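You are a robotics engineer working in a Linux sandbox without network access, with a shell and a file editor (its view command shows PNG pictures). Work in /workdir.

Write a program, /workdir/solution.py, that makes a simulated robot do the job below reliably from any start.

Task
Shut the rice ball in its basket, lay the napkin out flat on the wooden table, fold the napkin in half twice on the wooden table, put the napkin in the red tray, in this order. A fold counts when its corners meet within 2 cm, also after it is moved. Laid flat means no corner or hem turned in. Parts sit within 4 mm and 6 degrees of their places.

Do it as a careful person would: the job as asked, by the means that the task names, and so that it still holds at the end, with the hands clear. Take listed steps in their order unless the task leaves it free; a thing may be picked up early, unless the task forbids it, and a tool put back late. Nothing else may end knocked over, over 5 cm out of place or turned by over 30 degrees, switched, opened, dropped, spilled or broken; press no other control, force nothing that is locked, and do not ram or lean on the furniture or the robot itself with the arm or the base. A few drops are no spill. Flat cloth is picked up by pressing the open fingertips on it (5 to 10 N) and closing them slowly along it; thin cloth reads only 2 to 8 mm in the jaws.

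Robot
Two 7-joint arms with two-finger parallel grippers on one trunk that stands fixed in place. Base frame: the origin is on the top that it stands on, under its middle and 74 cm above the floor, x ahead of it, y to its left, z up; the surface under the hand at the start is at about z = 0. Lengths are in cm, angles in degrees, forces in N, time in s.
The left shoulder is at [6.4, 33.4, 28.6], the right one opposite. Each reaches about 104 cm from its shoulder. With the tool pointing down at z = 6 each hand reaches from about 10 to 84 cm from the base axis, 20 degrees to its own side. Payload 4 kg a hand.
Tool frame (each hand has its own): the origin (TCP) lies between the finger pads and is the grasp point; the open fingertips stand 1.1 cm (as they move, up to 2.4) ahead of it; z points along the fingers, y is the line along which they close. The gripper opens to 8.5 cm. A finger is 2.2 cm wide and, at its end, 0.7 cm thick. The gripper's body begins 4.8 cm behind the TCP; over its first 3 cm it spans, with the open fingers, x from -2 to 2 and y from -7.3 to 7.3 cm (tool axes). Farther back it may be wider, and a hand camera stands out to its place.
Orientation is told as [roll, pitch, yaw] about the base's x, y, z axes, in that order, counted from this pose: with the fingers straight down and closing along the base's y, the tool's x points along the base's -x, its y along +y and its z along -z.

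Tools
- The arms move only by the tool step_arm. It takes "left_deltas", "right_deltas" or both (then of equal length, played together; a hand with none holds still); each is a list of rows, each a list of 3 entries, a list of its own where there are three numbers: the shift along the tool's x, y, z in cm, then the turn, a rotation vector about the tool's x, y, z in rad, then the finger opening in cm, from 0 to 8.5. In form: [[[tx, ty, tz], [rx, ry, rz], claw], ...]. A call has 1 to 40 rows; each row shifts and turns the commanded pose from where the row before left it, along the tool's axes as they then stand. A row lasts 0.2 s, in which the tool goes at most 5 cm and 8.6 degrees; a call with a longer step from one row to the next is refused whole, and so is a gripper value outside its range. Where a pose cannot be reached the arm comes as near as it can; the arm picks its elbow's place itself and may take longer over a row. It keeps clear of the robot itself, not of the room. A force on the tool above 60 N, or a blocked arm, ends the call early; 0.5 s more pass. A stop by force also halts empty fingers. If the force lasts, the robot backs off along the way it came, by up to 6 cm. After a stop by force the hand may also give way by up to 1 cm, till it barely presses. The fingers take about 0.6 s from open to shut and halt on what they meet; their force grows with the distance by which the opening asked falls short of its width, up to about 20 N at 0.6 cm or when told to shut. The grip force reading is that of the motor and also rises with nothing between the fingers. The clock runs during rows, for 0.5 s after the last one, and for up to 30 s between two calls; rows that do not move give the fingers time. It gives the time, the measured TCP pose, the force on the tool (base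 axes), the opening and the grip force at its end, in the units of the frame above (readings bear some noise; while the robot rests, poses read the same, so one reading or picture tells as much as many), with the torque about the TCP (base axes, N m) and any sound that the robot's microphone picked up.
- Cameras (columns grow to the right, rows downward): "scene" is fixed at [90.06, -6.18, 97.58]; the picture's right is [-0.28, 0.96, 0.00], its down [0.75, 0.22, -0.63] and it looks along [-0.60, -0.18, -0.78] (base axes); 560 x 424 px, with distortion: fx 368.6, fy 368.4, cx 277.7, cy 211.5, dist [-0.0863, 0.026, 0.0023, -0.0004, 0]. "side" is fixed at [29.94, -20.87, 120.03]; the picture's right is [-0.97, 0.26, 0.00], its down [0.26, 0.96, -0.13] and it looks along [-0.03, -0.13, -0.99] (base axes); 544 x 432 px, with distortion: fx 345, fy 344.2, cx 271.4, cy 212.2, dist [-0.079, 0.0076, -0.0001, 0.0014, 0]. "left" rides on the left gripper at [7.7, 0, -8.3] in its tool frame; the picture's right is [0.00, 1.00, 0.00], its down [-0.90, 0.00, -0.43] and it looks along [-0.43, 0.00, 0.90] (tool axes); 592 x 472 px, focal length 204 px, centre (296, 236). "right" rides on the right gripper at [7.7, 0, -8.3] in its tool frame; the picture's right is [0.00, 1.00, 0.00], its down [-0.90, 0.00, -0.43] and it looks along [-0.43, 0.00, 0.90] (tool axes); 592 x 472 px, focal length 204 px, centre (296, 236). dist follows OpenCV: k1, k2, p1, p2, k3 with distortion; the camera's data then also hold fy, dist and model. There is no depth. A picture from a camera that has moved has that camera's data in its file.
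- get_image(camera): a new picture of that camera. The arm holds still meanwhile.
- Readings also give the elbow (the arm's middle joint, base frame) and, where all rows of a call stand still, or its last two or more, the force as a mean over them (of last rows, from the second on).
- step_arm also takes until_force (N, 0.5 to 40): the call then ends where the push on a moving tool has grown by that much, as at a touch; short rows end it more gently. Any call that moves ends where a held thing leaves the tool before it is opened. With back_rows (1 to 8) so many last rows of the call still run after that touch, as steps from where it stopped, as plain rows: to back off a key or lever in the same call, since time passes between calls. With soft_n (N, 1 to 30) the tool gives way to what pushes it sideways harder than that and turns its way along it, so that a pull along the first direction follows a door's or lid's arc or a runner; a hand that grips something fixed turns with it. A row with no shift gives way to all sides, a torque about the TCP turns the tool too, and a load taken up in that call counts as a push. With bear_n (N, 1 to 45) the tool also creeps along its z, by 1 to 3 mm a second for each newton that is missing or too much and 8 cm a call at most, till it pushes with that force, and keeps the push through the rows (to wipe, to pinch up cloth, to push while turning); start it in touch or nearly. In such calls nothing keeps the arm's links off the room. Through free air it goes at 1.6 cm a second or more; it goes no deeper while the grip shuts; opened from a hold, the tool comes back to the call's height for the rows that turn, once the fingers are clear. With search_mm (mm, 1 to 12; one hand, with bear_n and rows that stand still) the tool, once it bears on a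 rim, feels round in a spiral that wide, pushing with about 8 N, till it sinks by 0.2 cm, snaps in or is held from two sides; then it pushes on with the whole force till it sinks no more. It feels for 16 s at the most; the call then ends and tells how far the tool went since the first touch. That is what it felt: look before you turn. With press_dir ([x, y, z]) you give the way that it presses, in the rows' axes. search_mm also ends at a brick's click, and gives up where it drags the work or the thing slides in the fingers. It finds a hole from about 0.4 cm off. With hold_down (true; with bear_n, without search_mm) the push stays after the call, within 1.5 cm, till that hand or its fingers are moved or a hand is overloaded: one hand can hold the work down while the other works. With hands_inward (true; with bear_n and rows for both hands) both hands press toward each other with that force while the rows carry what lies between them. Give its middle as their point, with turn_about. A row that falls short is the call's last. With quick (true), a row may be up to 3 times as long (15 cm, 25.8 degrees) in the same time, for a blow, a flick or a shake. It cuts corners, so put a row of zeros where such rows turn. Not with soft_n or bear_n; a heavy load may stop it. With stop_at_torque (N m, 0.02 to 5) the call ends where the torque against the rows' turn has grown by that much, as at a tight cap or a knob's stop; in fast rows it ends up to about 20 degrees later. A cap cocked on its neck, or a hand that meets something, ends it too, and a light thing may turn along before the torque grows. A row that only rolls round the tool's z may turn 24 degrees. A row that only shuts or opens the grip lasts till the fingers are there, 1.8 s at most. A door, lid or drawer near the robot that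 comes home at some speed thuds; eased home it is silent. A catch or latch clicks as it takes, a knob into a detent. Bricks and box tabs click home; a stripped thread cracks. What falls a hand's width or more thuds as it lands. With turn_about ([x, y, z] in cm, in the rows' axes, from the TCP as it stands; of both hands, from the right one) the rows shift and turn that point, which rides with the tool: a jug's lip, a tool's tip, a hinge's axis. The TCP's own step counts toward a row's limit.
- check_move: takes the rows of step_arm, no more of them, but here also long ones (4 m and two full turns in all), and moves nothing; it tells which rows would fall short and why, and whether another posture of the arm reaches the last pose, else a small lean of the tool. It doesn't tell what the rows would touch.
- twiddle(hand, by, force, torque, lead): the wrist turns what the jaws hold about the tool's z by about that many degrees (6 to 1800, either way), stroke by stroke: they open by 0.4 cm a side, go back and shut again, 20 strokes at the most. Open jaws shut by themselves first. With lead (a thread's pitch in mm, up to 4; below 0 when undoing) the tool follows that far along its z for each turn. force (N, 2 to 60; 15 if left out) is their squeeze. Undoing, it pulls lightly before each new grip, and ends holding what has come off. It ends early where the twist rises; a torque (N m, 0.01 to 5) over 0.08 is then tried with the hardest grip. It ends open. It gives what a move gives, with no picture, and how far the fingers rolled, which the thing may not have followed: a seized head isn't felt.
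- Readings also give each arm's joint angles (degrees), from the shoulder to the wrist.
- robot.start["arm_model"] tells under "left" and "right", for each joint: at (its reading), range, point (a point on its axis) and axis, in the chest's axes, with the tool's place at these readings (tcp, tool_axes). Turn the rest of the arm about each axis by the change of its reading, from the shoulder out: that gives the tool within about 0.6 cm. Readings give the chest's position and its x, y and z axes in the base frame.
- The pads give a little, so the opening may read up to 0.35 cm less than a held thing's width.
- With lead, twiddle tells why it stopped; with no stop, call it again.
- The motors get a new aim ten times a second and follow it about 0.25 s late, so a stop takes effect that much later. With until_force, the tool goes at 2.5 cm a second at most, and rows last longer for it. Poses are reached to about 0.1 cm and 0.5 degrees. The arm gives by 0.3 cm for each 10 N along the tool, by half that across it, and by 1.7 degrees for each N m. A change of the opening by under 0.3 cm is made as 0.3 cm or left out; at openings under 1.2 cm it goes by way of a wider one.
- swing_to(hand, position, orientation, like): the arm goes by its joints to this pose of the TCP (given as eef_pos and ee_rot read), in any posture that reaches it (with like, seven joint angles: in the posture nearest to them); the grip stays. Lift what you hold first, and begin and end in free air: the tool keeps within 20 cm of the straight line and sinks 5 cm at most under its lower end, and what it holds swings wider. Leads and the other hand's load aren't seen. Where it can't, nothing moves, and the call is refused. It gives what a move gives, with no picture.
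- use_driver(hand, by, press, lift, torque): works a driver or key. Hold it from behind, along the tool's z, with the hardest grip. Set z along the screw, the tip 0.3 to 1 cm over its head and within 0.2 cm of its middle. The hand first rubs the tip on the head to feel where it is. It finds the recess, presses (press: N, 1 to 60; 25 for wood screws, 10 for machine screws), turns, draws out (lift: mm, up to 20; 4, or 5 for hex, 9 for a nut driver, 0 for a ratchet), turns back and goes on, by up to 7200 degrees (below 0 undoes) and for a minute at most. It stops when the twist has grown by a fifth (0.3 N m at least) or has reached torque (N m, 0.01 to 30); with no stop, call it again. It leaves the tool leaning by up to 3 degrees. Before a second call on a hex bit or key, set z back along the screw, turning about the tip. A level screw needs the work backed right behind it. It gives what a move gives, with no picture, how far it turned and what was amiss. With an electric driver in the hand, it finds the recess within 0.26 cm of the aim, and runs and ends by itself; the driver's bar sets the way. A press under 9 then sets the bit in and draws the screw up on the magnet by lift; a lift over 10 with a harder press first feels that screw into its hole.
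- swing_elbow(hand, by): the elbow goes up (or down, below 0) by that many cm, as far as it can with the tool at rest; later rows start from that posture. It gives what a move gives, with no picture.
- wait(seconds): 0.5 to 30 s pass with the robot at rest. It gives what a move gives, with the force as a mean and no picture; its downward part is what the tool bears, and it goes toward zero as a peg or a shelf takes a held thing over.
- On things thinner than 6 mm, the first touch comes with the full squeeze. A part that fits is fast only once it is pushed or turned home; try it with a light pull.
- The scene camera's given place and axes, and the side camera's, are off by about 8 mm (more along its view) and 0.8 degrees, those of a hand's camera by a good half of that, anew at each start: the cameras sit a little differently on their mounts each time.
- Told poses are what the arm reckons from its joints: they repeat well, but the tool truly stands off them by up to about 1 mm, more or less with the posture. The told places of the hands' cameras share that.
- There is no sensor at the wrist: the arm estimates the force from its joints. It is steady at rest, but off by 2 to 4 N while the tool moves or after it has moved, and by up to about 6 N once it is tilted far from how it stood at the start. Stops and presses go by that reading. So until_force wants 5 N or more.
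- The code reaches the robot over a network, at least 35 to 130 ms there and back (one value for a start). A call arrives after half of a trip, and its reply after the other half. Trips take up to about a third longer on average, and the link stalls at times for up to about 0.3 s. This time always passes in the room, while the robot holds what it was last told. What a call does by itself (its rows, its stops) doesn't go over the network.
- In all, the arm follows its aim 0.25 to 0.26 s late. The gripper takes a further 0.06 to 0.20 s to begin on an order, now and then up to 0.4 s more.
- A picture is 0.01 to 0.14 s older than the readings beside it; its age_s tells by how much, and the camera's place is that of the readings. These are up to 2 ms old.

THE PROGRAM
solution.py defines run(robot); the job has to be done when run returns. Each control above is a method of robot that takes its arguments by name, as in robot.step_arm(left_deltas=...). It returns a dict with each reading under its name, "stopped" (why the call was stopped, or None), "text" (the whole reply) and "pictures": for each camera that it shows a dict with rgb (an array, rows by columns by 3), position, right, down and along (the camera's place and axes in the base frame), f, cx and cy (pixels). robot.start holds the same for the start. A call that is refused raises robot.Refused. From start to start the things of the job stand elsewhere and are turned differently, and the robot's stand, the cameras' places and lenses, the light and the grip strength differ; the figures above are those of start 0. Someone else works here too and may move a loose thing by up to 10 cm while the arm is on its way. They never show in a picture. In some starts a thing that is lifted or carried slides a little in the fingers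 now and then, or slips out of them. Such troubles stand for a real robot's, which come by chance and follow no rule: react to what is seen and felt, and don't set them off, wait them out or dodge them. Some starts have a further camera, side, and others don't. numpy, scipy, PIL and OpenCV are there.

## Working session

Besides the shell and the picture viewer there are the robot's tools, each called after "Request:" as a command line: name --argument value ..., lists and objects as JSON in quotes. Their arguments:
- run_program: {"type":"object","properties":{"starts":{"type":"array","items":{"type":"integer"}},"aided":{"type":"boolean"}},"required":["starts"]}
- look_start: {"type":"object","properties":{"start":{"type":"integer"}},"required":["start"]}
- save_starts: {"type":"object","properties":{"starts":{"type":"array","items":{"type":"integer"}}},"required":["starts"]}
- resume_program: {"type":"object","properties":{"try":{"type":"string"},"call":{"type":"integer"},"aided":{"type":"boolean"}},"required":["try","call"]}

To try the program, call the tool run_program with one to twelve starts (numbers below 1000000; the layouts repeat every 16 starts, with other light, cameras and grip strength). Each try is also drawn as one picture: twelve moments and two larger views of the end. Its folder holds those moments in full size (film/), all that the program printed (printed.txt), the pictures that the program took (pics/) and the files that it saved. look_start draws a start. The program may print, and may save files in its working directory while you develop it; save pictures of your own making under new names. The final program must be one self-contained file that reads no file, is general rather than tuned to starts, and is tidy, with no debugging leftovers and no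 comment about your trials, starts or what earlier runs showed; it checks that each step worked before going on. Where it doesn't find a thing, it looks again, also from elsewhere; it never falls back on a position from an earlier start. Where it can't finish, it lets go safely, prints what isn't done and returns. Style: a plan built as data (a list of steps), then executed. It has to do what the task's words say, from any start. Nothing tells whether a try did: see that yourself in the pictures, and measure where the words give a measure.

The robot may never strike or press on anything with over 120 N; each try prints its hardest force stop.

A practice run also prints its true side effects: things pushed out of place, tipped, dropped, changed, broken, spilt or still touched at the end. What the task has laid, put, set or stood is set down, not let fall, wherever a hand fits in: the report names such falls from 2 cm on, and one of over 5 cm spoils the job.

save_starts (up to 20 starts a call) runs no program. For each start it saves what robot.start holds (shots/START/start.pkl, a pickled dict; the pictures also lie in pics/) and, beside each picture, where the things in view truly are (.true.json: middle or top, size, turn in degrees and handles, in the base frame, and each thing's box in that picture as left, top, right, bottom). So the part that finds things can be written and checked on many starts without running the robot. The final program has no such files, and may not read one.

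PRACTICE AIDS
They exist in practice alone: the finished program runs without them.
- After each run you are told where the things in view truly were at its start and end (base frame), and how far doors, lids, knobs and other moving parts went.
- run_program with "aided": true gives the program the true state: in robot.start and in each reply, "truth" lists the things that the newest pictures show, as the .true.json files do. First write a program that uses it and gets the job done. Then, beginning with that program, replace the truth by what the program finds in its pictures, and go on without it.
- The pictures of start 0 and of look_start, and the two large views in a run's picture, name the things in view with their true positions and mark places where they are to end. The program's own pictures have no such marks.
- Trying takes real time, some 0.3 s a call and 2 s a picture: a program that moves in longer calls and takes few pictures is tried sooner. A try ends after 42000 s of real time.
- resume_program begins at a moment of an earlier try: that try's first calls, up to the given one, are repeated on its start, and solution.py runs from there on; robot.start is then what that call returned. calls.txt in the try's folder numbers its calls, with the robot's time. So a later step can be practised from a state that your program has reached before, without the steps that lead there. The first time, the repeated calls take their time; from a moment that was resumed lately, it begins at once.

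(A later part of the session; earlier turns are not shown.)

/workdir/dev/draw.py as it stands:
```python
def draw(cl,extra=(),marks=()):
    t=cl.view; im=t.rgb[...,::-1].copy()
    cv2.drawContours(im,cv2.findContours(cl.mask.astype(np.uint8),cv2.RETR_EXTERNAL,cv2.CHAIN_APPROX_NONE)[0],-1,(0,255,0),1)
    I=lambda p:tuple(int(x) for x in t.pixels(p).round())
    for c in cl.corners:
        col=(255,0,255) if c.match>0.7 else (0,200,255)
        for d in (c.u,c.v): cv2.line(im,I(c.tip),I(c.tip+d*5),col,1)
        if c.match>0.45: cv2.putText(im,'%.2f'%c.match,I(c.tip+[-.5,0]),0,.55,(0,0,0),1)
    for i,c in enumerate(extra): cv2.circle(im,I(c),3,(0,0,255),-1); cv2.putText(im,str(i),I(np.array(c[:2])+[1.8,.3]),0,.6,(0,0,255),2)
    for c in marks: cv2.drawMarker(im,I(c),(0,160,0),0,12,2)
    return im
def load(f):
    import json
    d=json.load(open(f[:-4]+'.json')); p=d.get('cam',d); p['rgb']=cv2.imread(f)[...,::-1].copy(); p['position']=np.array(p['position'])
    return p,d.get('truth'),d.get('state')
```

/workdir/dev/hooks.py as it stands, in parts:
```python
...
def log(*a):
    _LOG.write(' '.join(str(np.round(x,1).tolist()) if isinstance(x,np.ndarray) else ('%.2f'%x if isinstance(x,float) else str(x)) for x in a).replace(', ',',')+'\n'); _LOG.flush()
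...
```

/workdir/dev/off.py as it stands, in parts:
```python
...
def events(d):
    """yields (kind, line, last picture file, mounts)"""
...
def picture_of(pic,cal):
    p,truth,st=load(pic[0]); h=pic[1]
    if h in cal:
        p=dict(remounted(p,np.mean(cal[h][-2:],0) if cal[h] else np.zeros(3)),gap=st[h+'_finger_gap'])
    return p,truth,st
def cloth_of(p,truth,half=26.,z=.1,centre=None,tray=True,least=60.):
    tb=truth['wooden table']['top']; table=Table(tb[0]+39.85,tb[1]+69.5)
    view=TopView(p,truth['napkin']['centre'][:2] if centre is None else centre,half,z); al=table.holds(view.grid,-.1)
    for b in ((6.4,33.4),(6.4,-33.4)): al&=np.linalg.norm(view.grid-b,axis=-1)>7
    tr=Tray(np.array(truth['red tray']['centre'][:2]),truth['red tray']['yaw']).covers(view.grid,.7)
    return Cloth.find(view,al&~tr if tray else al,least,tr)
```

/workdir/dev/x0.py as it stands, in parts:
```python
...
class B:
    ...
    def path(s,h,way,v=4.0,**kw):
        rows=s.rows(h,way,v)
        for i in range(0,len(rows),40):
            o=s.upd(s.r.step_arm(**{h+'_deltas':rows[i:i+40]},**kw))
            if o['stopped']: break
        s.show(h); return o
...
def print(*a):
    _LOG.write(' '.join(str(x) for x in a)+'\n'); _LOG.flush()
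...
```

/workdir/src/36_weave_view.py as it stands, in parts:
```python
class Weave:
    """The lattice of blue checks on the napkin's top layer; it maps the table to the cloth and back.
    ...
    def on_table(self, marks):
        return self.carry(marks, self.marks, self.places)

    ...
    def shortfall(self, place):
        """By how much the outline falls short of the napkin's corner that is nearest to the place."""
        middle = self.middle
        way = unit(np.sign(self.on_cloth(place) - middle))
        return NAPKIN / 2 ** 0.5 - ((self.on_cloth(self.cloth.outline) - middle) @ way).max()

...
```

```bash
cd /workdir && for s in 319 320; do echo == $s; grep -n "ST strip" runs/092_start$s/log.txt; done; n=$(grep -n "ST strip" runs/092_start319/log.txt | head -1 | cut -d: -f1); sed -n $((n-26)),$((n+2))p runs/092_start319/log.txt | cut -c1-260
```

```text
== 319
342:   ST strip 35.1/35.1 (-17.9 1.0|0.6) (16.7 0.9|2.5) (17.1 -1.0|1.7) (-16.7 -0.9|0.2) o0.50 t2.5
1014:   ST strip 35.5/35.5 (17.2 0.0|1.0) (17.5 0.1|0.1) (-17.9 -0.0|0.5) (-17.2 -0.0|0.7) o0.50 t1.4
== 320
513:   ST strip 36.0/36.0 (17.9 0.1|0.2) (-16.2 -1.8|0.1) (-18.1 -0.0|1.0) (16.2 0.1|0.4) o0.51 t1.9
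#207 t=372.3 swing R [47.7,-6.4,10.0] [0,0,-174] g6.01/0 F[0,0,1] el[28,-19,62] j7=-26 
#208 t=373.4 step_ R [47.8,-6.3,4.9] [0,0,-174] g3.21/0 F[0,-1,1] el[30,-18,59] j7=-25 
#209 t=377.3 swing L [17.0,-9.7,10.0] [0,0,6] g1.96/0 F[-1,1,1] el[13,11,64] j7=96 
#210 t=378.4 step_ L [17.0,-9.8,5.0] [0,0,6] g3.16/0 F[0,1,2] el[14,8,62] j7=96 
#211 pic left
   HOVER left [-0.0,0.1]
#212 pic right
   HOVER right [0.0,-0.2]
#213 t=379.7 step_ L [17.1,-9.7,2.8] [0,0,6] g3.16/0 F[0,1,0] el[15,7,60] j7=96 R [47.8,-6.5,2.7] [0,0,-174] g3.21/0 F[0,0,1] el[31,-18,58] j7=-25 
#214 t=381.4 step_ L [17.1,-9.8,2.5] [0,0,6] g3.23/2 F[-3,4,13] el[15,7,60] j7=95 R [47.9,-6.4,2.4] [0,0,-174] g3.23/1 F[-2,-3,14] el[32,-17,58] j7=-25 
#215 t=388.3 step_ L [17.1,-9.8,2.5] [0,0,7] g0.24/4 F[0,3,13] el[14,7,60] j7=95 R [48.0,-6.4,2.5] [0,0,-174] g0.24/6 F[-1,-2,14] el[32,-17,58] j7=-25 
#216 t=389.1 step_ L [17.1,-9.8,2.5] [0,0,7] g0.24/4 F[0,3,13] el[14,7,60] j7=95 R [48.0,-6.4,2.5] [0,0,-174] g0.24/6 F[-1,-2,14] el[32,-17,58] j7=-25 
#217 t=390.2 step_ L [17.1,-9.8,2.6] [0,0,7] g0.24/4 F[0,1,5] el[14,7,60] j7=95 R [47.9,-6.4,2.5] [0,0,-174] g0.24/5 F[0,-1,6] el[32,-17,58] j7=-25 
   PINCH [0.24,0.24] bias [0.3,0.8]
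   NAP pinched [[14.2,6.2,0.3],[49.2,9.7,0.2],[52.3,-22.1,0.1],[18.3,-25.6,0.1]] 0.89 top 1.70
#218 pic left
#219 pic right
   ERR [0.4,0.7]
#220 t=392.5 step_ L [17.0,-9.8,20.6] [0,0,7] g0.24/4 F[-2,-1,2] el[12,17,67] j7=96 R [48.0,-6.5,20.6] [0,0,-174] g0.24/5 F[-1,-1,1] el[24,-22,65] j7=-25 
   NAP hung [[16.0,-10.6,1.9],[50.1,-4.1,2.1],[49.8,-5.8,2.3],[17.0,-10.5,2.3]] 0.08 top 19.60
#221 t=394.7 step_ L [20.3,5.8,20.7] [0,0,0] g0.24/4 F[0,0,1] el[9,29,70] j7=117 R [51.5,5.8,20.7] [0,0,180] g0.24/5 F[0,0,1] el[28,-14,59] j7=-39 
#222 t=396.3 wait 
#223 t=400.1 step_ L [20.4,-18.3,2.9] [0,0,0] g0.24/4 F[1,0,2] el[16,3,56] j7=102 R [51.3,-18.2,3.0] [0,0,180] g0.24/5 F[-1,0,2] el[34,-24,59] j7=-17 
   NAP laid [[19.1,-1.9,0.6],[53.6,-2.2,2.7],[54.1,-4.2,1.8],[20.2,-3.8,0.2]] 0.49 top 2.70
#224 t=401.0 step_ L [20.4,-18.2,2.9] [0,0,0] g1.53/0 F[0,1,0] el[16,3,56] j7=102 R [51.3,-18.2,2.9] [0,0,180] g1.53/0 F[-1,0,2] el[34,-24,59] j7=-17 
#225 t=403.1 step_ L [20.4,-21.2,15.0] [0,0,0] g2.52/0 F[-1,1,1] el[15,6,60] j7=102 R [51.4,-21.1,14.9] [0,0,180] g2.52/0 F[-2,-1,1] el[27,-28,65] j7=-14 
   ST strip 35.1/35.1 (-17.9 1.0|0.6) (16.7 0.9|2.5) (17.1 -1.0|1.7) (-16.7 -0.9|0.2) o0.50 t2.5
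#226 t=406.7 swing L [37.0,27.0,24.0] [0,0,30] g2.52/0 F[-2,-1,1] el[10,33,70] j7=140 
#227 t=407.5 step_ L [37.0,27.0,24.0] [0,0,30] g2.52/0 F[-2,-1,1] el[10,33,70] j7=140 
```

```bash
cd /workdir && cat > dev/t80.py <<'E'
import glob,re,json,numpy as np,sys
rows=[]
def arr(l): return np.array(json.loads(re.search(r'\[\[.*?\]\]',l).group(0)))
def hands(l):
    m=re.findall(r'([LR]) \[([-\d.,]+)\]',l); return {k:np.array(list(map(float,v.split(',')))) for k,v in m}
for f in sorted(glob.glob('runs/0[789]*_start*/log.txt')):
    if int(f[5:8])<75: continue
    L=open(f).read().split('\n')
    for i,l in enumerate(L):
        if 'ST strip' not in l: continue
        d={}
        for k in range(i-1,max(0,i-22),-1):
            for t in ('laid','hung','pinched'):
                if 'NAP '+t in L[k] and t not in d:
                    d[t]=arr(L[k]); j=k-1
                    while not(L[j].startswith('#') and len(hands(L[j]))==2): j-=1
                    d[t+'H']=hands(L[j])
        if len(d)<6: continue
        out={}
        for t in ('pinched','hung','laid'):
            H=d[t+'H']; m=(H['L']+H['R'])[:2]/2; u=(H['R']-H['L'])[:2]; u/=np.linalg.norm(u); v=np.array([-u[1],u[0]])
            out[t]=np.c_[(d[t][:,:2]-m)@u,(d[t][:,:2]-m)@v,d[t][:,2]]
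        p=out['pinched']
        idx={n:int(np.argmax(p[:,0]*a+p[:,1]*b)) for n,(a,b) in dict(RR=(-1,-1),RL=(-1,1),FR=(1,-1),FL=(1,1)).items()}
        rows.append((f[5:8]+'_'+f[14:17],{n:{t:out[t][k] for t in out} for n,k in idx.items()},idx))
if __name__=='__main__':
  print(len(rows))
  for n,top in (('RR','RL'),('FR','FL')):
    print(n)
    sg=-1 if n=='RR' else 1
    R=[(r[0],r[1][n],r[1][top],r[2][n]) for r in rows]
    R.sort(key=lambda r:sg*r[1]['laid'][0]+r[1]['laid'][1])
    for r in R[:16]+R[len(R)//2:len(R)//2+3]:
        print(r[0],'c%d'%r[3],'flatz %.1f'%r[1]['pinched'][2],'pin',np.round(r[1]['pinched'][:2],1),'hung',np.round(r[1]['hung'],1),'laid',np.round(r[1]['laid'],1),'| top z %.1f'%r[2]['pinched'][2],np.round(r[2]['hung'],1),np.round(r[2]['laid'],1))
E
python3 dev/t80.py
```

```text
124
RR
085_215 c3 flatz 1.5 pin [-16.8 -15.9] hung [-16.7  -1.5   2.4] laid [-14.5  13.3   0.1] | top z 0.5 [-17.1   1.1   2.1] [-17.   16.2   0.4]
092_319 c3 flatz 0.1 pin [-16.  -15.8] hung [-15.7  -0.7   2.3] laid [-15.6  14.5   0.2] | top z 0.3 [-16.7  -0.7   1.9] [-16.7  16.4   0.6]
092_320 c1 flatz 1.0 pin [-17.7 -15.7] hung [-17.4  -2.    2.5] laid [-16.5  13.9   0.1] | top z 0.8 [-18.5   1.4   2.5] [-18.2  15.8   0.9]
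090_280 c3 flatz 1.3 pin [-16.4 -15.5] hung [-16.8  -0.7   2.5] laid [-16.2  14.3   0.1] | top z 0.1 [-18.1   0.3   1.9] [-18.   16.2   1.4]
088_245 c3 flatz 1.7 pin [-17.5 -15.2] hung [-16.8  -1.4   2.4] laid [-16.   14.6   0.1] | top z 0.9 [-16.9   2.3   2.5] [-17.   16.    1.2]
088_242 c1 flatz 1.9 pin [-16.9 -15.6] hung [-16.   -2.    2.5] laid [-16.2  14.8   0.1] | top z 0.1 [-17.6  -0.9   2.6] [-18.   16.2   0.1]
092_314 c1 flatz 0.1 pin [-17.6 -16.1] hung [-17.1   1.4   2.5] laid [-17.4  14.8   1.7] | top z 0.4 [-17.4   2.7   1.9] [-17.4  16.3   1.9]
086_227 c0 flatz 1.1 pin [-16.4 -15.9] hung [-16.4  -1.5   2.2] laid [-16.4  16.1   0.1] | top z 0.1 [-16.9  -0.2   1.9] [-17.1  16.2   0.5]
075_195 c3 flatz 0.4 pin [-17.7 -15.5] hung [-17.2  -0.9   2.4] laid [-17.6  15.1   0.1] | top z 1.0 [-17.6   0.6   2.2] [-17.4  16.    1. ]
085_219 c0 flatz 0.3 pin [-17.8 -16.2] hung [-18.2  -0.4   2.5] laid [-19.   13.7   0.4] | top z 1.0 [-17.9   1.7   2.2] [-18.5  15.4   1.2]
086_226 c3 flatz 0.1 pin [-16.4 -14.4] hung [-17.1   0.7   3. ] laid [-17.3  15.6   1.3] | top z 1.1 [-17.4   1.8   2.3] [-17.   15.9   1.6]
092_315 c1 flatz 1.0 pin [-17.  -16.2] hung [-16.8  -1.3   2. ] laid [-16.9  16.    0.2] | top z 0.1 [-17.4  -0.9   2.1] [-17.7  16.2   0.3]
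090_279 c3 flatz 0.2 pin [-17. -16.] hung [-16.6  -1.7   2.2] laid [-17.1  15.9   0.1] | top z 0.2 [-17.    0.6   1.9] [-16.9  16.4   0.3]
090_276 c0 flatz 0.9 pin [-16.5 -16.2] hung [-16.9  -0.4   1.9] laid [-17.   16.    0.1] | top z 0.1 [-17.4   0.4   1.9] [-17.4  16.1   0.2]
092_313 c0 flatz 0.9 pin [-17.2 -15.7] hung [-17.3  -1.7   2.4] laid [-17.1  15.9   0.1] | top z 0.1 [-18.1   0.1   2.2] [-17.8  16.2   0.3]
085_221 c0 flatz 0.7 pin [-17.3 -16.5] hung [-17.3  -0.6   1.8] laid [-17.2  15.9   0.1] | top z 0.1 [-17.1  -0.4   2. ] [-17.3  16.2   0.1]
090_278 c2 flatz 0.5 pin [-17.6 -16.1] hung [-17.8  -0.7   2. ] laid [-17.7  16.    0.1] | top z 0.3 [-17.2   1.4   2.1] [-17.4  16.2   0.7]
092_315 c2 flatz 0.6 pin [-17.8 -16.1] hung [-17.9  -0.    1.8] laid [-17.9  15.8   0.1] | top z 0.1 [-17.8   1.4   2.1] [-18.   16.1   0.6]
076_203 c3 flatz 0.7 pin [-17.8 -16. ] hung [-17.6  -0.9   2.2] laid [-17.9  15.8   0.1] | top z 1.0 [-16.8   1.7   2.3] [-17.   15.9   1.2]
FR
075_190 c1 flatz 2.5 pin [ 15.6 -14.9] hung [15.5 -2.1  2.7] laid [15.2 13.3  0.1] | top z 1.9 [16.   2.2  2.4] [16.4 15.   3.3]
090_272 c1 flatz 0.1 pin [ 16.1 -15.6] hung [15.9  0.   2.5] laid [15.1 14.2  0.8] | top z 2.0 [16.4  2.3  2.4] [16.6 15.4  2.9]
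089_255 c1 flatz 2.3 pin [ 16.3 -14.9] hung [16.4 -1.2  2.6] laid [15.6 14.4  0.1] | top z 0.7 [17.5  1.8  1.6] [17.7 16.4  0.7]
085_223 c2 flatz 0.3 pin [ 17.4 -16.2] hung [17.2 -1.9  1.8] laid [17.  13.3  0.1] | top z 0.9 [17.3 -0.6  2.3] [17.2 16.   0.9]
085_216 c1 flatz 1.1 pin [ 17.  -15.7] hung [16.6 -0.1  2. ] laid [15.8 14.7  0.1] | top z 1.0 [16.6  2.3  1.8] [16.9 16.1  1.4]
089_263 c3 flatz 1.2 pin [ 16.3 -15.4] hung [16.1 -0.7  2.2] laid [15.9 14.8  0.1] | top z 0.3 [17.5  1.5  1.7] [17.9 16.4  0.3]
092_312 c3 flatz 0.1 pin [ 17.8 -15.8] hung [15.4  1.5  3. ] laid [17.2 13.8  1.2] | top z 0.9 [17.6  2.8  2.3] [17.  16.   2.3]
086_228 c3 flatz 0.1 pin [ 17.8 -15.9] hung [16.6  0.8  3.2] laid [16.7 14.5  0.6] | top z 0.1 [17.5  0.3  1.5] [17.9 16.4  0.6]
085_214 c1 flatz 0.1 pin [ 17.4 -16.2] hung [16.5  0.6  1.9] laid [17.  14.6  1.5] | top z 1.2 [16.9  1.   1.8] [16.  15.2  2.7]
088_243 c1 flatz 0.1 pin [ 17.7 -16.2] hung [17.  -2.9  2.5] laid [17.9 13.8  0.1] | top z 0.5 [17.   1.9  2.3] [17.2 15.8  0.8]
092_316 c1 flatz 0.1 pin [ 17.4 -16. ] hung [16.   1.2  2.4] laid [16.6 15.2  1.2] | top z 0.1 [17.9  0.8  1.6] [18.1 16.3  1. ]
085_219 c1 flatz 0.1 pin [ 17.4 -15.9] hung [16.3  0.6  2. ] laid [16.3 15.5  0.7] | top z 0.5 [17.2  0.7  1.9] [16.6 16.2  0.8]
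088_242 c1 flatz 0.1 pin [ 16.9 -15.7] hung [16.4  0.1  2.2] laid [16.7 15.2  0.9] | top z 1.0 [16.  1.  2.] [16.2 15.9  1.1]
076_204 c1 flatz 1.0 pin [ 16.9 -15.8] hung [16.6 -0.2  1.9] laid [16.5 15.5  0.9] | top z 0.1 [16.7  1.   1.6] [16.6 16.1  2.3]
075_191 c0 flatz 0.1 pin [ 16.9 -16.1] hung [16.6 -1.7  1.9] laid [16.8 15.3  0.1] | top z 0.1 [16.3 -1.5  1.9] [16.9 15.9  0.1]
088_241 c0 flatz 0.2 pin [ 17.  -15.6] hung [16.7 -0.1  2.2] laid [16.8 15.3  0.4] | top z 1.4 [16.1  0.7  2.7] [16.4 15.3  1.6]
089_260 c2 flatz 0.6 pin [ 17.4 -16.1] hung [17.5 -0.7  1.6] laid [17.5 15.9  0.1] | top z 0.1 [17.7 -0.5  1.7] [18.  16.3  0.1]
086_230 c1 flatz 0.8 pin [ 17.6 -16.4] hung [17.3 -0.6  1.7] laid [17.6 15.8  0.1] | top z 1.0 [17.2  1.7  1.9] [17.5 16.1  1.2]
075_195 c2 flatz 0.4 pin [ 17.5 -16.2] hung [17.4 -0.5  1.6] laid [17.7 15.7  0.1] | top z 0.1 [17.5 -0.1  1.7] [17.9 16.2  0.1]
```

```bash
cd /workdir && cat > dev/t81.py <<'E'
import glob,re,json,numpy as np,sys
sys.path.insert(0,'dev')
from t80 import rows
for n,top in (('RR','RL'),('FR','FL')):
    sg=-1 if n=='RR' else 1
    D=np.array([[r[1][n]['pinched'][2], np.linalg.norm((r[1][n]['laid']-r[1][top]['laid'])[:2]), 16.1-r[1][n]['laid'][1], r[1][n]['laid'][2]] for r in rows])
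    print(n)
    for a,b in ((0,.15),(.15,.45),(.45,.75),(.75,.95),(.95,1.15),(1.15,1.45),(1.45,9)):
        s=D[(D[:,0]>a)&(D[:,0]<=b)]
        print('  z %.2f-%.2f n=%d'%(a,b,len(s)),'short in y >1.0:',(s[:,2]>1.0).sum(), np.sort(s[:,2])[::-1][:6].round(1))
# height readings vs truth
H=[]
for f in sorted(glob.glob('runs/09*_start*/log.txt')):
    for l in open(f):
        m=re.match(r'\s+MARK height \((-?1),-1\) (\S+) (\S+) (\[\[.*\]\])',l)
        if m:
            c=json.loads(m.group(4))
            if len(c)==1: H.append((int(m.group(1)),float(m.group(2)),c[0][2],np.hypot(*c[0][:2])))
H=np.array(H)
for s in (1,-1):
    h=H[H[:,0]==s]; print(s,len(h))
    for a,b in ((0,.15),(.15,.45),(.45,.75),(.75,.95),(.95,1.15),(1.15,1.45),(1.45,9)):
        q=h[(h[:,2]>a)&(h[:,2]<=b)]; print('  z %.2f-%.2f'%(a,b),np.sort(q[:,1]).round(2).tolist())
E
python3 dev/t81.py; cat dev/off.py
```

```text
RR
  z 0.00-0.15 n=46 short in y >1.0: 3 [1.6 1.3 1.1 0.9 0.8 0.8]
  z 0.15-0.45 n=16 short in y >1.0: 2 [2.4 1.  0.4 0.3 0.3 0.2]
  z 0.45-0.75 n=15 short in y >1.0: 0 [0.8 0.3 0.3 0.3 0.2 0.2]
  z 0.75-0.95 n=15 short in y >1.0: 0 [0.7 0.7 0.7 0.4 0.4 0.3]
  z 0.95-1.15 n=9 short in y >1.0: 1 [2.2 0.6 0.5 0.4 0.3 0.2]
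  z 1.15-1.45 n=9 short in y >1.0: 1 [1.8 0.6 0.4 0.3 0.2 0.2]
  z 1.45-9.00 n=14 short in y >1.0: 3 [2.8 1.5 1.3 0.6 0.5 0.5]
FR
  z 0.00-0.15 n=75 short in y >1.0: 6 [2.3 2.3 2.1 1.9 1.6 1.5]
  z 0.15-0.45 n=25 short in y >1.0: 1 [2.8 0.9 0.8 0.6 0.4 0.4]
  z 0.45-0.75 n=9 short in y >1.0: 0 [0.6 0.5 0.4 0.3 0.3 0.2]
  z 0.75-0.95 n=6 short in y >1.0: 0 [ 0.6  0.5  0.3  0.2 -0.1 -0.1]
  z 0.95-1.15 n=3 short in y >1.0: 1 [1.4 0.6 0.2]
  z 1.15-1.45 n=3 short in y >1.0: 2 [1.3 1.  0.9]
  z 1.45-9.00 n=3 short in y >1.0: 2 [2.8 1.7 0. ]
1 67
  z 0.00-0.15 [-0.62, -0.28, -0.28, -0.27, -0.27, -0.24, -0.23, -0.22, -0.21, -0.19, -0.19, -0.19, -0.18, -0.17, -0.17, -0.16, -0.16, -0.14, -0.14, -0.14, -0.14, -0.13, -0.11, -0.11, -0.1, -0.09, -0.08, -0.08, -0.08, -0.07, -0.06, -0.05, -0.05, 0.09, 0.15, 0.2, 0.54, 0.72, 0.72]
  z 0.15-0.45 [0.17]
  z 0.45-0.75 [0.26, 0.28, 0.28, 0.29, 0.33, 0.42, 0.48]
  z 0.75-0.95 [0.49, 0.62]
  z 0.95-1.15 [0.4, 0.45, 0.59, 0.68, 0.73, 0.74, 0.8]
  z 1.15-1.45 [0.65, 0.67, 0.74, 0.8, 0.86, 0.87]
  z 1.45-9.00 [1.0, 1.03, 1.2, 1.32, 1.39]
-1 40
  z 0.00-0.15 [-0.27, -0.26, -0.21, -0.16, -0.12, -0.11, -0.11, -0.07, 0.02, 0.22, 0.31]
  z 0.15-0.45 [-0.48, -0.15, -0.14, 0.39]
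  z 0.45-0.75 [0.14, 0.16, 0.2, 0.21]
  z 0.75-0.95 [0.39, 0.42, 0.56, 0.78]
  z 0.95-1.15 [0.51, 0.53, 0.54, 0.64, 0.68, 0.68, 0.76]
  z 1.15-1.45 [0.47, 0.6, 0.66, 0.78, 0.82, 0.91, 1.05]
  z 1.45-9.00 [1.09, 1.21, 1.34]
"""offline helpers: exec the built solution; iterate logged views"""
import re,glob,json,os,sys
os.chdir('/workdir')
import subprocess
_src=''.join(open(f).read() for f in sorted(glob.glob('src/*.py')))
_src='\n'.join(l for l in _src.split('\n') if not l.rstrip().endswith('#DEV'))
exec(_src); exec(open('dev/draw.py').read())
def events(d):
    """yields (kind, line, last picture file, mounts)"""
    cal={'left':[],'right':[]}; pic=None
    for l in open(d+'/log.txt'):
        m=re.match(r'   CAL (\w+) (\[.*\])',l)
        if m: cal[m[1]].append(np.array(eval(m[2]))/10)
        m=re.match(r'#(\d+) pic (\w+)',l)
        if m: pic=(d+'/p%03d_%s.png'%(int(m[1]),m[2]),m[2])
        yield l,pic,cal
def picture_of(pic,cal):
    p,truth,st=load(pic[0]); h=pic[1]
    if h in cal:
        p=dict(remounted(p,np.mean(cal[h][-2:],0) if cal[h] else np.zeros(3)),gap=st[h+'_finger_gap'])
    return p,truth,st
def cloth_of(p,truth,half=26.,z=.1,centre=None,tray=True,least=60.):
    tb=truth['wooden table']['top']; table=Table(tb[0]+39.85,tb[1]+69.5)
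    view=TopView(p,truth['napkin']['centre'][:2] if centre is None else centre,half,z); al=table.holds(view.grid,-.1)
    for b in ((6.4,33.4),(6.4,-33.4)): al&=np.linalg.norm(view.grid-b,axis=-1)>7
    tr=Tray(np.array(truth['red tray']['centre'][:2]),truth['red tray']['yaw']).covers(view.grid,.7)
    return Cloth.find(view,al&~tr if tray else al,least,tr)
```

```bash
cd /workdir && cat > dev/t82.py <<'E'
exec(open('/workdir/dev/off.py').read())
import sys,pickle
sys.path.insert(0,'dev')
from t80 import rows
from multiprocessing import Pool
def work(d):
    out=[]; last=None
    for l,pic,cal in events(d):
        if 'SHORT' in l: last=pic
        if 'ST strip' in l:
            try:
                p,truth,st=picture_of(last,cal); c=cloth_of(p,truth); w=Weave(c)
                out.append([w.shortfall(w.on_table(w.middle+np.array(s)*17.5)) for s in ((-1,-1),(1,-1),(-1,1),(1,1))]+[last[0]])
            except Exception as e: out.append([np.nan]*4+[None])
    return d,out
if __name__=='__main__':
    ds=sorted({'runs/%s_start%s'%tuple(r[0].split('_')) for r in rows})
    res=dict(Pool(4).map(work,ds)); k={}; A=[]
    for r in rows:
        d='runs/%s_start%s'%tuple(r[0].split('_')); i=k.get(d,0); k[d]=i+1
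        A.append((r,res[d][i]))
    pickle.dump(A,open('v/short.pkl','wb'))
    for j,n in enumerate(('RR','FR','RL','FL')):
        print(n)
        R=sorted([(a[1][j],a[0][0],a[0][1][n]['pinched'][2],16.1-a[0][1][n]['laid'][1],a[0][1][n]['laid'][2]) for a in A if a[1][j]==a[1][j] and a[0][1][n]['pinched'][2]<0.45],reverse=True)
        print('  '.join('%.2f:%.1f|%.1f%s'%(r[0],r[3],r[4],'('+r[1]+')' if r[3]>1 else '') for r in R))
E
time python3 dev/t82.py
```

```text
RR
0.92:0.6|1.7  0.87:0.5|1.3  0.81:1.6|0.2(092_319)  0.79:0.2|0.3  0.67:0.0|0.1  0.66:0.6|0.2  0.62:0.9|1.2  0.60:0.7|0.6  0.59:-0.1|0.1  0.59:0.5|1.0  0.52:0.3|0.1  0.51:0.0|0.6  0.50:0.1|0.1  0.49:0.4|0.2  0.46:1.3|1.7(092_314)  0.45:-0.1|0.2  0.43:1.1|0.1(089_256)  0.42:0.2|0.1  0.41:0.8|0.9  0.39:0.3|0.1  0.39:-0.1|0.5  0.39:-0.0|0.9  0.39:0.8|0.1  0.39:0.5|0.5  0.38:-0.1|0.2  0.38:0.0|0.1  0.37:0.5|0.8  0.36:-0.1|0.1  0.33:0.0|0.2  0.33:0.1|0.2  0.30:0.2|0.2  0.27:0.4|0.1  0.27:0.2|0.5  0.27:0.2|0.1  0.26:0.0|0.3  0.24:0.2|0.2  0.24:2.4|0.4(085_219)  0.23:0.1|0.2  0.23:0.2|0.3  0.22:0.2|0.1  0.22:0.3|0.1  0.22:1.0|0.1(075_195)  0.21:0.3|0.7  0.21:0.2|0.1  0.18:0.2|0.1  0.17:0.2|0.1  0.13:0.2|0.1  0.12:0.4|0.5  0.10:0.1|0.1  0.09:-0.2|0.1  0.07:0.3|0.2  0.07:0.3|0.1  0.06:0.3|0.1  0.06:0.2|0.1  0.06:0.0|0.4  0.05:-0.0|0.2  0.04:-0.1|0.1  0.04:0.4|0.1  0.03:0.1|0.1  0.00:-0.1|0.1  -0.00:0.2|0.1  -0.03:0.1|0.2
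FR
0.86:0.7|0.2  0.77:0.2|0.7  0.72:0.3|0.1  0.69:1.9|0.8(090_272)  0.69:0.1|0.8  0.69:0.9|0.9  0.59:0.9|0.9  0.57:0.6|0.7  0.56:0.9|1.2  0.56:0.0|1.1  0.56:0.3|0.2  0.54:0.0|0.6  0.53:2.1|1.8(092_319)  0.51:0.1|0.4  0.49:0.3|0.1  0.49:0.6|1.2  0.46:0.5|0.6  0.46:1.6|0.6(086_228)  0.45:-0.1|0.6  0.44:0.4|0.8  0.43:0.2|0.9  0.42:0.2|1.0  0.41:0.2|0.1  0.40:0.8|0.1  0.40:0.8|1.7  0.40:0.6|1.6  0.39:0.4|1.0  0.39:2.3|1.2(092_312)  0.37:0.2|0.4  0.35:0.1|0.3  0.34:0.5|1.1  0.34:0.6|0.3  0.34:0.3|0.1  0.33:0.1|0.4  0.32:0.3|0.5  0.31:-0.1|0.1  0.31:-0.1|0.3  0.31:0.5|0.6  0.31:0.1|0.4  0.30:0.1|0.2  0.30:0.0|0.7  0.29:-0.1|0.1  0.28:0.8|0.4  0.27:-0.0|0.7  0.27:0.5|0.1  0.26:0.1|0.1  0.24:0.4|0.6  0.24:-0.1|0.1  0.24:0.1|0.3  0.23:0.2|0.5  0.23:-0.2|0.1  0.23:0.3|0.3  0.23:0.0|0.1  0.23:2.3|0.1(088_243)  0.23:0.6|1.7  0.22:-0.1|0.1  0.22:-0.1|0.1  0.22:0.0|0.1  0.21:0.8|1.7  0.20:-0.0|0.1  0.19:-0.2|0.1  0.19:0.3|0.1  0.19:0.4|0.2  0.18:0.0|0.5  0.18:0.1|0.2  0.18:-0.1|0.1  0.17:0.1|0.3  0.16:1.5|1.5(085_214)  0.16:0.1|0.1  0.16:0.0|0.1  0.16:0.2|0.2  0.15:0.6|0.1  0.15:0.4|0.1  0.14:-0.2|0.3  0.14:0.2|0.1  0.14:0.3|0.1  0.13:0.0|0.1  0.12:0.3|0.3  0.12:0.2|0.1  0.12:0.2|0.1  0.11:-0.1|0.1  0.11:0.5|0.1  0.10:0.1|0.1  0.09:-0.1|0.1  0.07:0.1|0.5  0.07:0.0|0.1  0.07:0.1|0.1  0.07:0.1|0.1  0.06:0.0|0.3  0.06:0.2|0.1  0.05:0.4|0.1  0.04:0.2|0.1  0.04:0.1|0.1  0.03:-0.1|0.1  0.01:0.0|0.1  -0.00:0.9|0.4  -0.01:0.3|0.1  -0.02:0.4|0.1  -0.09:0.2|0.1  -0.09:2.8|0.1(085_223)
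RL
1.24:1.4|0.2(089_263)  1.05:-0.1|0.1  1.04:1.7|0.4(092_312)  1.02:0.1|0.2  1.00:0.5|0.2  0.88:0.1|0.3  0.87:-0.1|0.1  0.82:-0.1|0.4  0.80:0.7|0.2  0.80:-0.3|0.2  0.77:0.6|0.3  0.74:0.1|0.7  0.70:-0.4|0.3  0.66:-0.0|0.3  0.65:0.1|0.9  0.61:0.1|0.1  0.59:0.1|0.6  0.56:0.3|0.2  0.55:-0.0|0.1  0.54:0.5|0.1  0.53:-0.4|0.4  0.53:-0.0|0.1  0.53:-0.1|0.1  0.50:-0.2|0.1  0.45:-0.4|0.6  0.40:0.0|0.5  0.40:-0.1|0.1  0.40:-0.2|0.2  0.39:0.0|0.2  0.39:-0.1|0.3  0.38:0.1|0.1  0.38:0.0|0.1  0.37:-0.4|0.5  0.36:-0.3|0.9  0.35:-0.1|0.3  0.35:-0.4|0.5  0.35:-0.1|0.3  0.34:-0.0|0.1  0.33:-0.3|0.5  0.33:-0.1|0.5  0.33:-0.1|0.4  0.32:-0.2|0.3  0.32:-0.1|0.2  0.32:-0.1|0.6  0.31:-0.0|0.1  0.29:-0.2|0.1  0.27:-0.1|0.4  0.26:-0.3|0.2  0.26:0.0|0.8  0.25:-0.3|0.3  0.24:-0.1|0.3  0.23:-0.2|0.1  0.23:-0.0|0.6  0.21:-0.3|0.4  0.21:-0.3|0.4  0.16:-0.3|0.6  0.15:-0.1|0.7  0.12:-0.3|0.1  0.12:-0.1|1.4  0.08:-0.2|0.5  0.06:-0.1|0.6  0.01:-0.2|0.1  -0.02:-0.3|0.6  -0.05:-0.2|1.9  -0.09:-0.3|0.3  -0.10:-0.3|0.2
FL
1.16:0.3|0.2  0.78:0.0|0.1  0.74:0.7|0.2  0.67:0.2|0.1  0.65:0.4|0.4  0.65:0.1|0.1  0.65:-0.1|0.1  0.62:0.3|0.2  0.61:0.0|0.1  0.58:-0.1|0.6  0.57:0.2|0.1  0.56:0.1|2.7  0.54:0.1|0.1  0.53:0.3|0.8  0.51:0.1|0.2  0.49:-0.2|0.3  0.48:-0.1|0.2  0.47:0.3|0.3  0.46:1.0|0.2(086_226)  0.45:-0.1|0.2  0.44:0.0|0.1  0.42:0.3|1.7  0.41:-0.1|0.1  0.40:-0.3|0.1  0.40:-0.0|0.1  0.39:-0.1|0.1  0.38:-0.1|1.1  0.37:-0.2|0.1  0.36:1.8|0.2(075_190)  0.35:-0.2|0.1  0.35:-0.1|0.1  0.34:-0.1|0.5  0.34:-0.3|0.6  0.31:-0.1|0.1  0.29:0.1|0.8  0.29:0.2|0.1  0.26:-0.3|0.4  0.26:-0.1|0.1  0.25:0.1|0.1  0.25:-0.3|0.1  0.24:-0.4|0.1  0.24:-0.2|0.1  0.24:-0.2|0.1  0.23:-0.2|0.3  0.23:-0.2|0.6  0.22:-0.3|0.2  0.21:-0.1|1.0  0.21:-0.2|0.8  0.20:-0.3|0.2  0.20:-0.3|0.3  0.20:-0.2|0.1  0.19:-0.4|0.2  0.18:0.1|0.3  0.18:-0.3|0.7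  0.18:-0.4|0.2  0.18:0.1|0.1  0.16:-0.2|0.1  0.16:-0.2|0.7  0.15:-0.2|0.8  0.15:0.1|1.0  0.15:-0.4|0.1  0.15:-0.3|0.1  0.14:-0.2|0.2  0.14:0.0|2.3  0.12:-0.2|0.1  0.12:-0.3|0.5  0.11:-0.3|0.5  0.10:-0.3|0.7  0.10:-0.4|0.3  0.09:-0.4|0.1  0.07:-0.3|0.1  0.07:-0.2|1.0  0.07:-0.4|0.1  0.06:-0.1|0.2  0.05:-0.2|0.1  0.04:-0.3|0.1  0.03:-0.2|0.6  -0.02:-0.2|0.5  -0.05:-0.3|0.1  -0.07:-0.2|0.1
real	0m13.305s
user	0m22.889s
sys	0m1.270s
```

```bash
cd /workdir && cat > dev/t83.py <<'E'
import pickle,numpy as np,re
A=pickle.load(open('v/short.pkl','rb'))
# outcome after fold 2
k={}
for j,n in enumerate(('RR','FR','RL','FL')):
  for par in (0,1):
    R=sorted([(a[0][1][n]['pinched'][2],16.1-a[0][1][n]['laid'][1],a[0][1][n]['laid'][2]) for a in A if a[0][2][n]%2==par],reverse=True)
    print(n,'parity',par,len(R),'bad',sum(r[1]>1 for r in R),'  '.join('%.1f:%.1f'%r[:2] for r in R if r[0]>0.6 or r[1]>1))
res={0:[],1:[]}
for a in A:
    d='runs/%s_start%s/log.txt'%tuple(a[0][0].split('_')); i=k.get(d,0); k[d]=i+1
    part=open(d).read().split('ST strip')[i+1]
    m=re.findall(r'ST (free|tray) (\S+)/',part)
    if m and int(a[0][0][:3])>=85: res[a[0][2]['RR']%2].append((float(m[0][1]),float(m[-1][1]) if m[-1][0]=='tray' else np.nan))
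for p in res: print(p,len(res[p]),np.sort([r[0] for r in res[p]]).tolist(),'\n   tray',np.sort([r[1] for r in res[p] if r[1]==r[1]]).tolist())
E
python3 dev/t83.py
```

```text
RR parity 0 67 bad 1 1.9:0.2  1.8:0.1  1.6:0.4  1.5:0.6  1.5:0.5  1.4:0.4  1.3:0.3  1.3:0.1  1.2:0.6  1.2:0.2  1.2:0.2  1.1:0.0  1.0:0.6  1.0:0.5  1.0:0.4  1.0:0.3  1.0:0.2  0.9:0.4  0.9:0.2  0.9:0.1  0.9:-0.1  0.8:0.7  0.8:0.7  0.8:0.3  0.8:0.2  0.8:0.2  0.8:0.2  0.8:0.1  0.7:0.2  0.7:-0.2  0.3:2.4
RR parity 1 57 bad 9 2.1:0.3  2.0:0.2  1.9:1.3  1.8:0.4  1.7:1.5  1.6:0.2  1.5:2.8  1.5:0.5  1.5:0.0  1.3:1.8  1.3:-0.1  1.2:-0.1  1.0:2.2  1.0:0.1  1.0:-0.1  0.9:0.7  0.9:0.4  0.9:0.0  0.8:0.1  0.7:0.3  0.4:1.0  0.1:1.6  0.1:1.3  0.1:1.1
FR parity 0 57 bad 2 1.5:0.0  1.1:0.2  0.9:0.6  0.9:0.5  0.8:0.2  0.8:-0.1  0.7:0.3  0.7:0.2  0.7:-0.2  0.3:2.8  0.1:2.1
FR parity 1 67 bad 10 2.5:2.8  2.3:1.7  1.3:0.9  1.2:1.3  1.2:1.0  1.1:1.4  1.0:0.6  0.8:0.3  0.8:-0.1  0.1:2.3  0.1:2.3  0.1:1.9  0.1:1.6  0.1:1.5
RL parity 0 57 bad 1 1.9:1.5  1.8:0.2  1.7:0.6  1.7:0.1  1.6:0.0  1.4:0.2  1.4:0.2  1.3:0.4  1.3:0.1  1.1:0.3  1.1:0.2  1.1:0.2  1.1:-0.2  1.0:0.3  1.0:0.2  1.0:0.2  1.0:0.1  1.0:0.1  0.9:0.1  0.9:0.1  0.9:-0.0  0.9:-0.2  0.9:-0.5  0.8:0.3  0.8:0.1  0.8:0.1  0.8:0.1  0.8:0.1  0.8:0.0  0.8:-0.2  0.7:-0.1
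RL parity 1 67 bad 3 1.8:0.8  1.5:0.8  1.5:0.6  1.5:0.1  1.4:0.5  1.3:1.2  1.3:0.6  1.2:0.8  1.2:0.8  1.1:0.9  1.1:0.0  1.0:0.7  1.0:0.1  0.9:-0.2  0.8:0.4  0.8:-0.2  0.7:0.3  0.7:-0.2  0.1:1.7  0.1:1.4
FL parity 0 67 bad 1 2.0:0.7  1.9:1.1  1.4:0.3  1.2:0.9  1.2:0.5  1.2:0.0  1.2:-0.2  1.1:0.0  1.1:0.0  1.1:0.0  1.1:0.0  1.0:0.2  1.0:0.1  1.0:0.0  1.0:0.0  1.0:0.0  0.9:0.1  0.9:0.0  0.9:-0.1  0.9:-0.2  0.8:0.2  0.8:-0.2  0.7:0.1  0.7:0.0  0.7:-0.3
FL parity 1 57 bad 2 2.1:0.9  1.9:0.8  1.5:0.3  1.5:0.2  1.4:0.8  1.4:0.6  1.0:-0.0  0.9:0.1  0.9:0.0  0.8:-0.1  0.7:0.1  0.1:1.8  0.1:1.0
0 44 [0.7, 0.7, 0.8, 0.8, 0.9, 0.9, 1.0, 1.0, 1.1, 1.1, 1.1, 1.3, 1.3, 1.4, 1.5, 1.5, 1.6, 1.6, 1.6, 1.7, 1.7, 1.7, 1.8, 1.9, 1.9, 2.0, 2.0, 2.0, 2.2, 2.2, 2.2, 2.3, 2.6, 2.7, 3.1, 3.5, 3.5, 3.6, 14.8, 18.3, 33.9, 34.2, 34.3, 34.6] 
   tray [0.3, 0.4, 0.6, 0.7, 0.8, 0.9, 0.9, 0.9, 1.1, 1.1, 1.2, 1.2, 1.3, 1.3, 1.3, 1.5, 1.6, 1.7, 1.7, 1.8, 2.7, 17.6]
1 33 [0.7, 0.8, 0.9, 1.0, 1.0, 1.0, 1.1, 1.1, 1.1, 1.2, 1.2, 1.3, 1.3, 1.3, 1.4, 1.4, 1.5, 1.9, 2.0, 2.0, 2.2, 2.3, 2.4, 2.5, 2.7, 2.8, 2.9, 3.0, 3.1, 3.8, 8.9, 31.8, 34.9] 
   tray [0.5, 0.6, 0.7, 0.8, 0.9, 0.9, 0.9, 1.0, 1.0, 1.0, 1.1, 1.1, 1.2, 1.3, 1.5, 1.5, 1.9, 2.0, 2.1, 2.3, 2.4, 2.5, 2.6, 2.6, 3.7]
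```

```bash
cd /workdir && grep -n "MEET\|MARK peek\|MARK rise\|STEP\|SQUARE\|ST tray" runs/092_start318/log.txt | cut -c1-200 | head -50; python3 dev/t45.py 092_start318 | cut -c1-220 | tail -40
```

```text
18:STEP look_about True t=17 call 11
57:STEP put_ball_in_basket True t=54 call 38
85:STEP shut_basket True t=89 call 60
86:STEP clear_tray True t=89 call 60
99:STEP make_room True t=104 call 70
192:STEP lay_out True t=222 call 128
209:STEP choose_lower_half True t=239 call 138
253:STEP fold_once True t=291 call 165
270:STEP slide_to_edge True t=304 call 172
297:STEP fold_again True t=368 call 187
303:   SQUARE 25
308:   MARK peek/far [0.1,0.0] [0.2,0.2]
309:   MARK rise (-1,1) 0.00 [23.5,-2.6] 0.70 [[-0.3,0.1,0.5],[-0.5,0.3,0.4],[-0.0,0.2,0.2],[-0.0,0.0,0.1]]
312:   MEET 0.24 0.70 0.76
316:STEP check_folds True t=376 call 193
329:   SQUARE 25
334:   MARK peek/far [0.3,0.1] [0.2,-0.0]
335:   MARK rise (1,1) 0.00 [55.4,-1.5] 0.60 [[-0.3,0.2,0.5],[-0.1,0.5,0.4],[-0.3,0.0,0.2],[-0.5,0.1,0.1]]
338:   MEET 0.33 0.60 0.73
342:STEP turn_square True t=394 call 204
365:STEP square_to_edge True t=412 call 214
381:STEP bring_tray True t=433 call 227
413:   ST tray 0.6/0.6 (0.0 0.0|0.9) (0.0 0.5|0.7) (-0.2 -0.0|0.6) (0.1 -0.0|0.5) o0.26 t1.9
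421:   SQUARE 25
426:   MARK peek/far [-3.4,3.0] [-2.4,-2.5]
427:   MARK rise (1,1) 0.40 [39.9,6.1] 1.70 [[-3.8,0.0,0.9],[-3.8,0.5,0.7],[-4.0,-0.1,0.6],[-3.7,-0.1,0.5]]
430:   MEET 3.64 1.70 4.86
432:STEP put_in_tray False t=512 call 252
451:STEP clear_tray False t=549 call 266
456:STEP clear_tray True t=554 call 269
471:STEP make_room True t=570 call 281
531:STEP lay_out False t=654 call 319
607:STEP lay_out False t=752 call 367
648:STEP lay_out False t=800 call 391
689:STEP lay_out False t=848 call 415
730:STEP lay_out False t=897 call 439
768:STEP lay_out False t=939 call 461
796:STEP lay_out False t=970 call 476
824:STEP lay_out False t=1003 call 491
855:STEP lay_out False t=1051 call 509
895:STEP lay_out False t=1092 call 531
935:STEP lay_out False t=1133 call 553
965:STEP lay_out False t=1171 call 570
993:STEP lay_out False t=1201 call 585
1021:STEP lay_out False t=1230 call 600
1051:STEP lay_out False t=1271 call 617
1052:STEP empty_hands True t=1271 call 617
1066:STEP return_tray True t=1289 call 628
1068:STEP rest_hands True t=1292 call 629
== 092_start318
128 lay T Q P[0.2] A0.83 P[0.16] T41.9 laid0.48 D0.79 P[0.16] T33.0 laid0.93 a0.99/0.96[0.3,0.0,0.8,-0.0] 0.49 a1.00/0.97[0.3,0.1,0.7,-0.0] 0.35
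319 lay F Q P[0.2] A0.89 P[0.16] T29.5 laid0.19 D- a0.23/0.23
367 lay F Q P[0.23] A0.83 P[0.16] T32.2 laid0.41 D0.7 P[0.16] T33.0 laid0.84 a0.90/0.86 a0.91/0.88
391 lay F H[6,8,8,3]fwd P[0.16,0.16] T32.5 laid0.86 a0.94/0.88[0.9,1.5,1.1,0.4] 2.75 a0.93/0.90
415 lay F H[6,8,8,4]fwd P[0.2,0.16] T32.4 laid0.87 a0.91/0.88[0.5,2.0,1.7,0.9] 3.28 a0.93/0.90
439 lay F H[4,5,7,3]fwd P[0.2,0.2] T31.3 laid0.84 a0.90/0.87[1.0,0.6,2.0,1.7] 2.40 a0.93/0.90
461 lay F H[4,3,7,4]comb P[0.82,0.2] T32.7 laid0.83 a0.90/0.88 a0.92/0.88
476 lay F H[8,4,8,2]comb P[0.2,0.2] T31.2 laid0.81 a0.87/0.84
491 lay F H[0,6,8,7]comb P[0.2,0.2] T30.1 laid0.82 a0.89/0.86
509 lay F H[7,7,7,1]comb P[0.2,0.23] T31.2 laid0.80 a0.86/0.83
531 lay F H[0,7,7,4]fwd P[0.2,0.16] T31.4 laid0.86 a0.93/0.91[2.5,0.9,0.5,3.2] 2.87 a0.95/0.92[2.6,0.8,0.1,3.3] 3.48
553 lay F H[-3,6,8,-7]fwd P[0.2,0.16] T30.5 laid0.87 a0.94/0.91[2.3,0.9,0.4,3.1] 3.33 a0.94/0.92[1.3,2.1,1.3,1.8] 2.00
570 lay F H[3,-0,4,1]comb P[0.12,0.2] T33.0 laid0.81 a0.88/0.84
585 lay F H[5,8,5,3]comb P[0.27,0.2] T30.6 laid0.76 a0.83/0.80
600 lay F H[3,5,8,3]comb P[0.23,0.23] T28.2 laid0.69 a0.75/0.73
617 lay F H[5,5,8,0]comb P[0.23,0.7] T26.7 laid0.69 a0.75/0.74
```

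```bash
cd /workdir && sed -n 414,428p runs/092_start318/log.txt | cut -c1-200; grep -n "NAP v" runs/092_start318/log.txt | awk '{print $1,$3}' | tr '\n' ' '; sed -n 433,456p runs/092_start318/log.txt | cut -c1-200
```

```text
   MARK abs [[36.1,6.1,0.9],[36.1,6.6,0.7],[35.9,6.0,0.6],[36.2,6.0,0.5]]
#244 t=502.5 swing L [37.0,27.0,24.0] [0,0,-51] g1.52/0 F[2,0,-1] el[10,33,70] j7=-140 
#245 t=503.3 step_ L [37.1,27.0,24.1] [0,0,-51] g1.52/0 F[1,0,-1] el[10,33,70] j7=-140 
#246 t=507.3 swing R [20.6,-2.7,21.4] [0,3,180] g1.48/0 F[0,0,0] el[10,-27,70] j7=-70 
#247 t=508.1 step_ R [20.7,-2.7,21.3] [0,3,180] g1.48/0 F[0,0,0] el[10,-27,70] j7=-70 
#248 pic right
   NAP v28 [[36.1,6.1,0.9],[36.1,6.6,0.7],[35.9,6.0,0.6],[36.2,6.0,0.5]] 0.26 top 1.90
   SQUARE 25
#249 t=510.6 step_ R [31.7,-2.0,9.0] [0,5,-135] g1.48/0 F[0,-2,1] el[20,-19,66] j7=-12 
#250 pic right
#251 t=512.5 step_ R [36.1,2.3,9.1] [0,5,-135] g1.48/0 F[0,0,1] el[23,-17,64] j7=-11 
#252 pic right
   MARK peek/far [-3.4,3.0] [-2.4,-2.5]
   MARK rise (1,1) 0.40 [39.9,6.1] 1.70 [[-3.8,0.0,0.9],[-3.8,0.5,0.7],[-4.0,-0.1,0.6],[-3.7,-0.1,0.5]]
   NAP v29 [[36.1,6.1,0.9],[36.1,6.6,0.7],[35.9,6.0,0.6],[36.2,6.0,0.5]] 0.26 top 1.90
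102: v01 105: v02 110: v03 113: v04 129: v05 133: v06 152: v07 156: v08 177: v09 188: v10 195: v11 198: v12 204: v13 207: v14 241: v15 247: v16 251: v17 265: v18 300: v19 310: v20 314: v21 326: v22 336: v23 340: v24 345: v25 360: v26 384: v27 420: v28 428: v29 436: v30 455: v31 474: v32 490: v33 497: v34 501: v35 520: v36 526: v37 529: v38 546: v39 550: v40 570: v41 574: v42 595: v43 605: v44 611: v45 614: v46 635: v47 646: v48 652: v49 655: v50 674: v51 687: v52 693: v53 696: v54 715: v55 728: v56 734: v57 737: v58 756: v59 766: v60 772: v61 775: v62 794: v63 800: v64 803: v65 822: v66 831: v67 834: v68 853: v69 859: v70 862: v71 881: v72 892: v73 899: v74 902: v75 921: v76 932: v77 941: v78 944: v79 963: v80 969: v81 972: v82 991: v83 997: v84 1000: v85 1019: v86 1027: v87 1030: v88 1049: v89 #253 t=516.6 step_ R [37.1,-36.0,24.1] [0,0,-135] g1.48/0 F[-1,0,0] el[10,-34,70] j7=52 
#254 t=520.8 step_ L [26.9,-8.0,35.2] [0,5,180] g1.52/0 F[0,2,2] el[17,23,68] j7=-76 
#255 pic left
   NAP v30 [[36.1,6.1,0.9],[36.1,6.6,0.7],[35.9,6.0,0.6],[36.2,6.0,0.5]] 0.26 top 1.90
#256 t=523.8 step_ L [37.0,27.0,23.9] [0,0,180] g1.52/0 F[0,0,1] el[10,34,70] j7=-12 
#257 t=529.9 swing R [28.1,-3.2,10.0] [0,0,-180] g1.48/0 F[1,-2,1] el[17,-18,66] j7=-53 
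#258 t=531.1 step_ R [28.1,-3.3,9.4] [0,0,180] g4.99/0 F[-1,-2,0] el[18,-18,66] j7=-53 
#259 t=532.7 step_ R [28.1,-3.4,3.2] [0,0,-180] g4.99/0 F[0,-1,1] el[21,-14,63] j7=-52 
#260 t=534.3 step_ R [28.2,-3.2,2.8] [0,0,-180] g5.03/1 F[0,-2,10] el[21,-14,63] j7=-52 
#261 t=537.2 step_ R [28.2,-3.2,3.1] [0,0,-180] g0.51/26 F[-1,-1,9] el[21,-14,63] j7=-52 
#262 t=538.0 step_ R [28.2,-3.2,3.1] [0,0,-180] g0.51/26 F[-1,-1,10] el[21,-14,63] j7=-52 
#263 t=539.1 step_ R [28.1,-3.3,3.2] [0,0,-180] g0.23/42 F[-1,0,1] el[21,-14,63] j7=-52 
   PINCH [0.23] bias [1.1]
   NAP pinched [[36.2,3.5,1.0],[35.9,5.9,1.0],[36.0,5.7,0.9],[36.2,5.7,0.5]] 0.23 top 4.50
#264 t=546.3 step_ R [32.6,-34.0,5.5] [0,0,180] g0.23/41 F[0,-1,2] el[24,-30,66] j7=26 
#265 t=547.7 step_ R [32.6,-34.0,5.5] [0,0,180] g4.99/0 F[0,-1,1] el[24,-30,66] j7=26 
#266 t=549.3 step_ R [32.5,-34.0,14.5] [0,0,180] g4.99/0 F[-1,-1,0] el[13,-31,70] j7=11 
   MARK fetched [28.1,-3.3] [[39.7,-33.1,1.8],[40.1,-31.9,1.5],[39.5,-30.1,0.3],[36.6,-30.2,0.1]]
STEP clear_tray False t=549 call 266
#267 t=551.0 step_ R [37.0,-36.0,24.0] [0,0,180] g4.99/0 F[-1,-1,-2] el[10,-32,70] j7=9 
#268 t=553.5 step_ L [27.2,-8.0,35.0] [0,5,-180] g1.52/0 F[1,2,0] el[17,22,68] j7=-76 
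#269 pic left
   NAP v31 [[39.7,-33.1,1.8],[40.1,-31.9,1.5],[39.5,-30.1,0.3],[36.6,-30.2,0.1]] 0.16 top 6.00
STEP clear_tray True t=554 call 269
```

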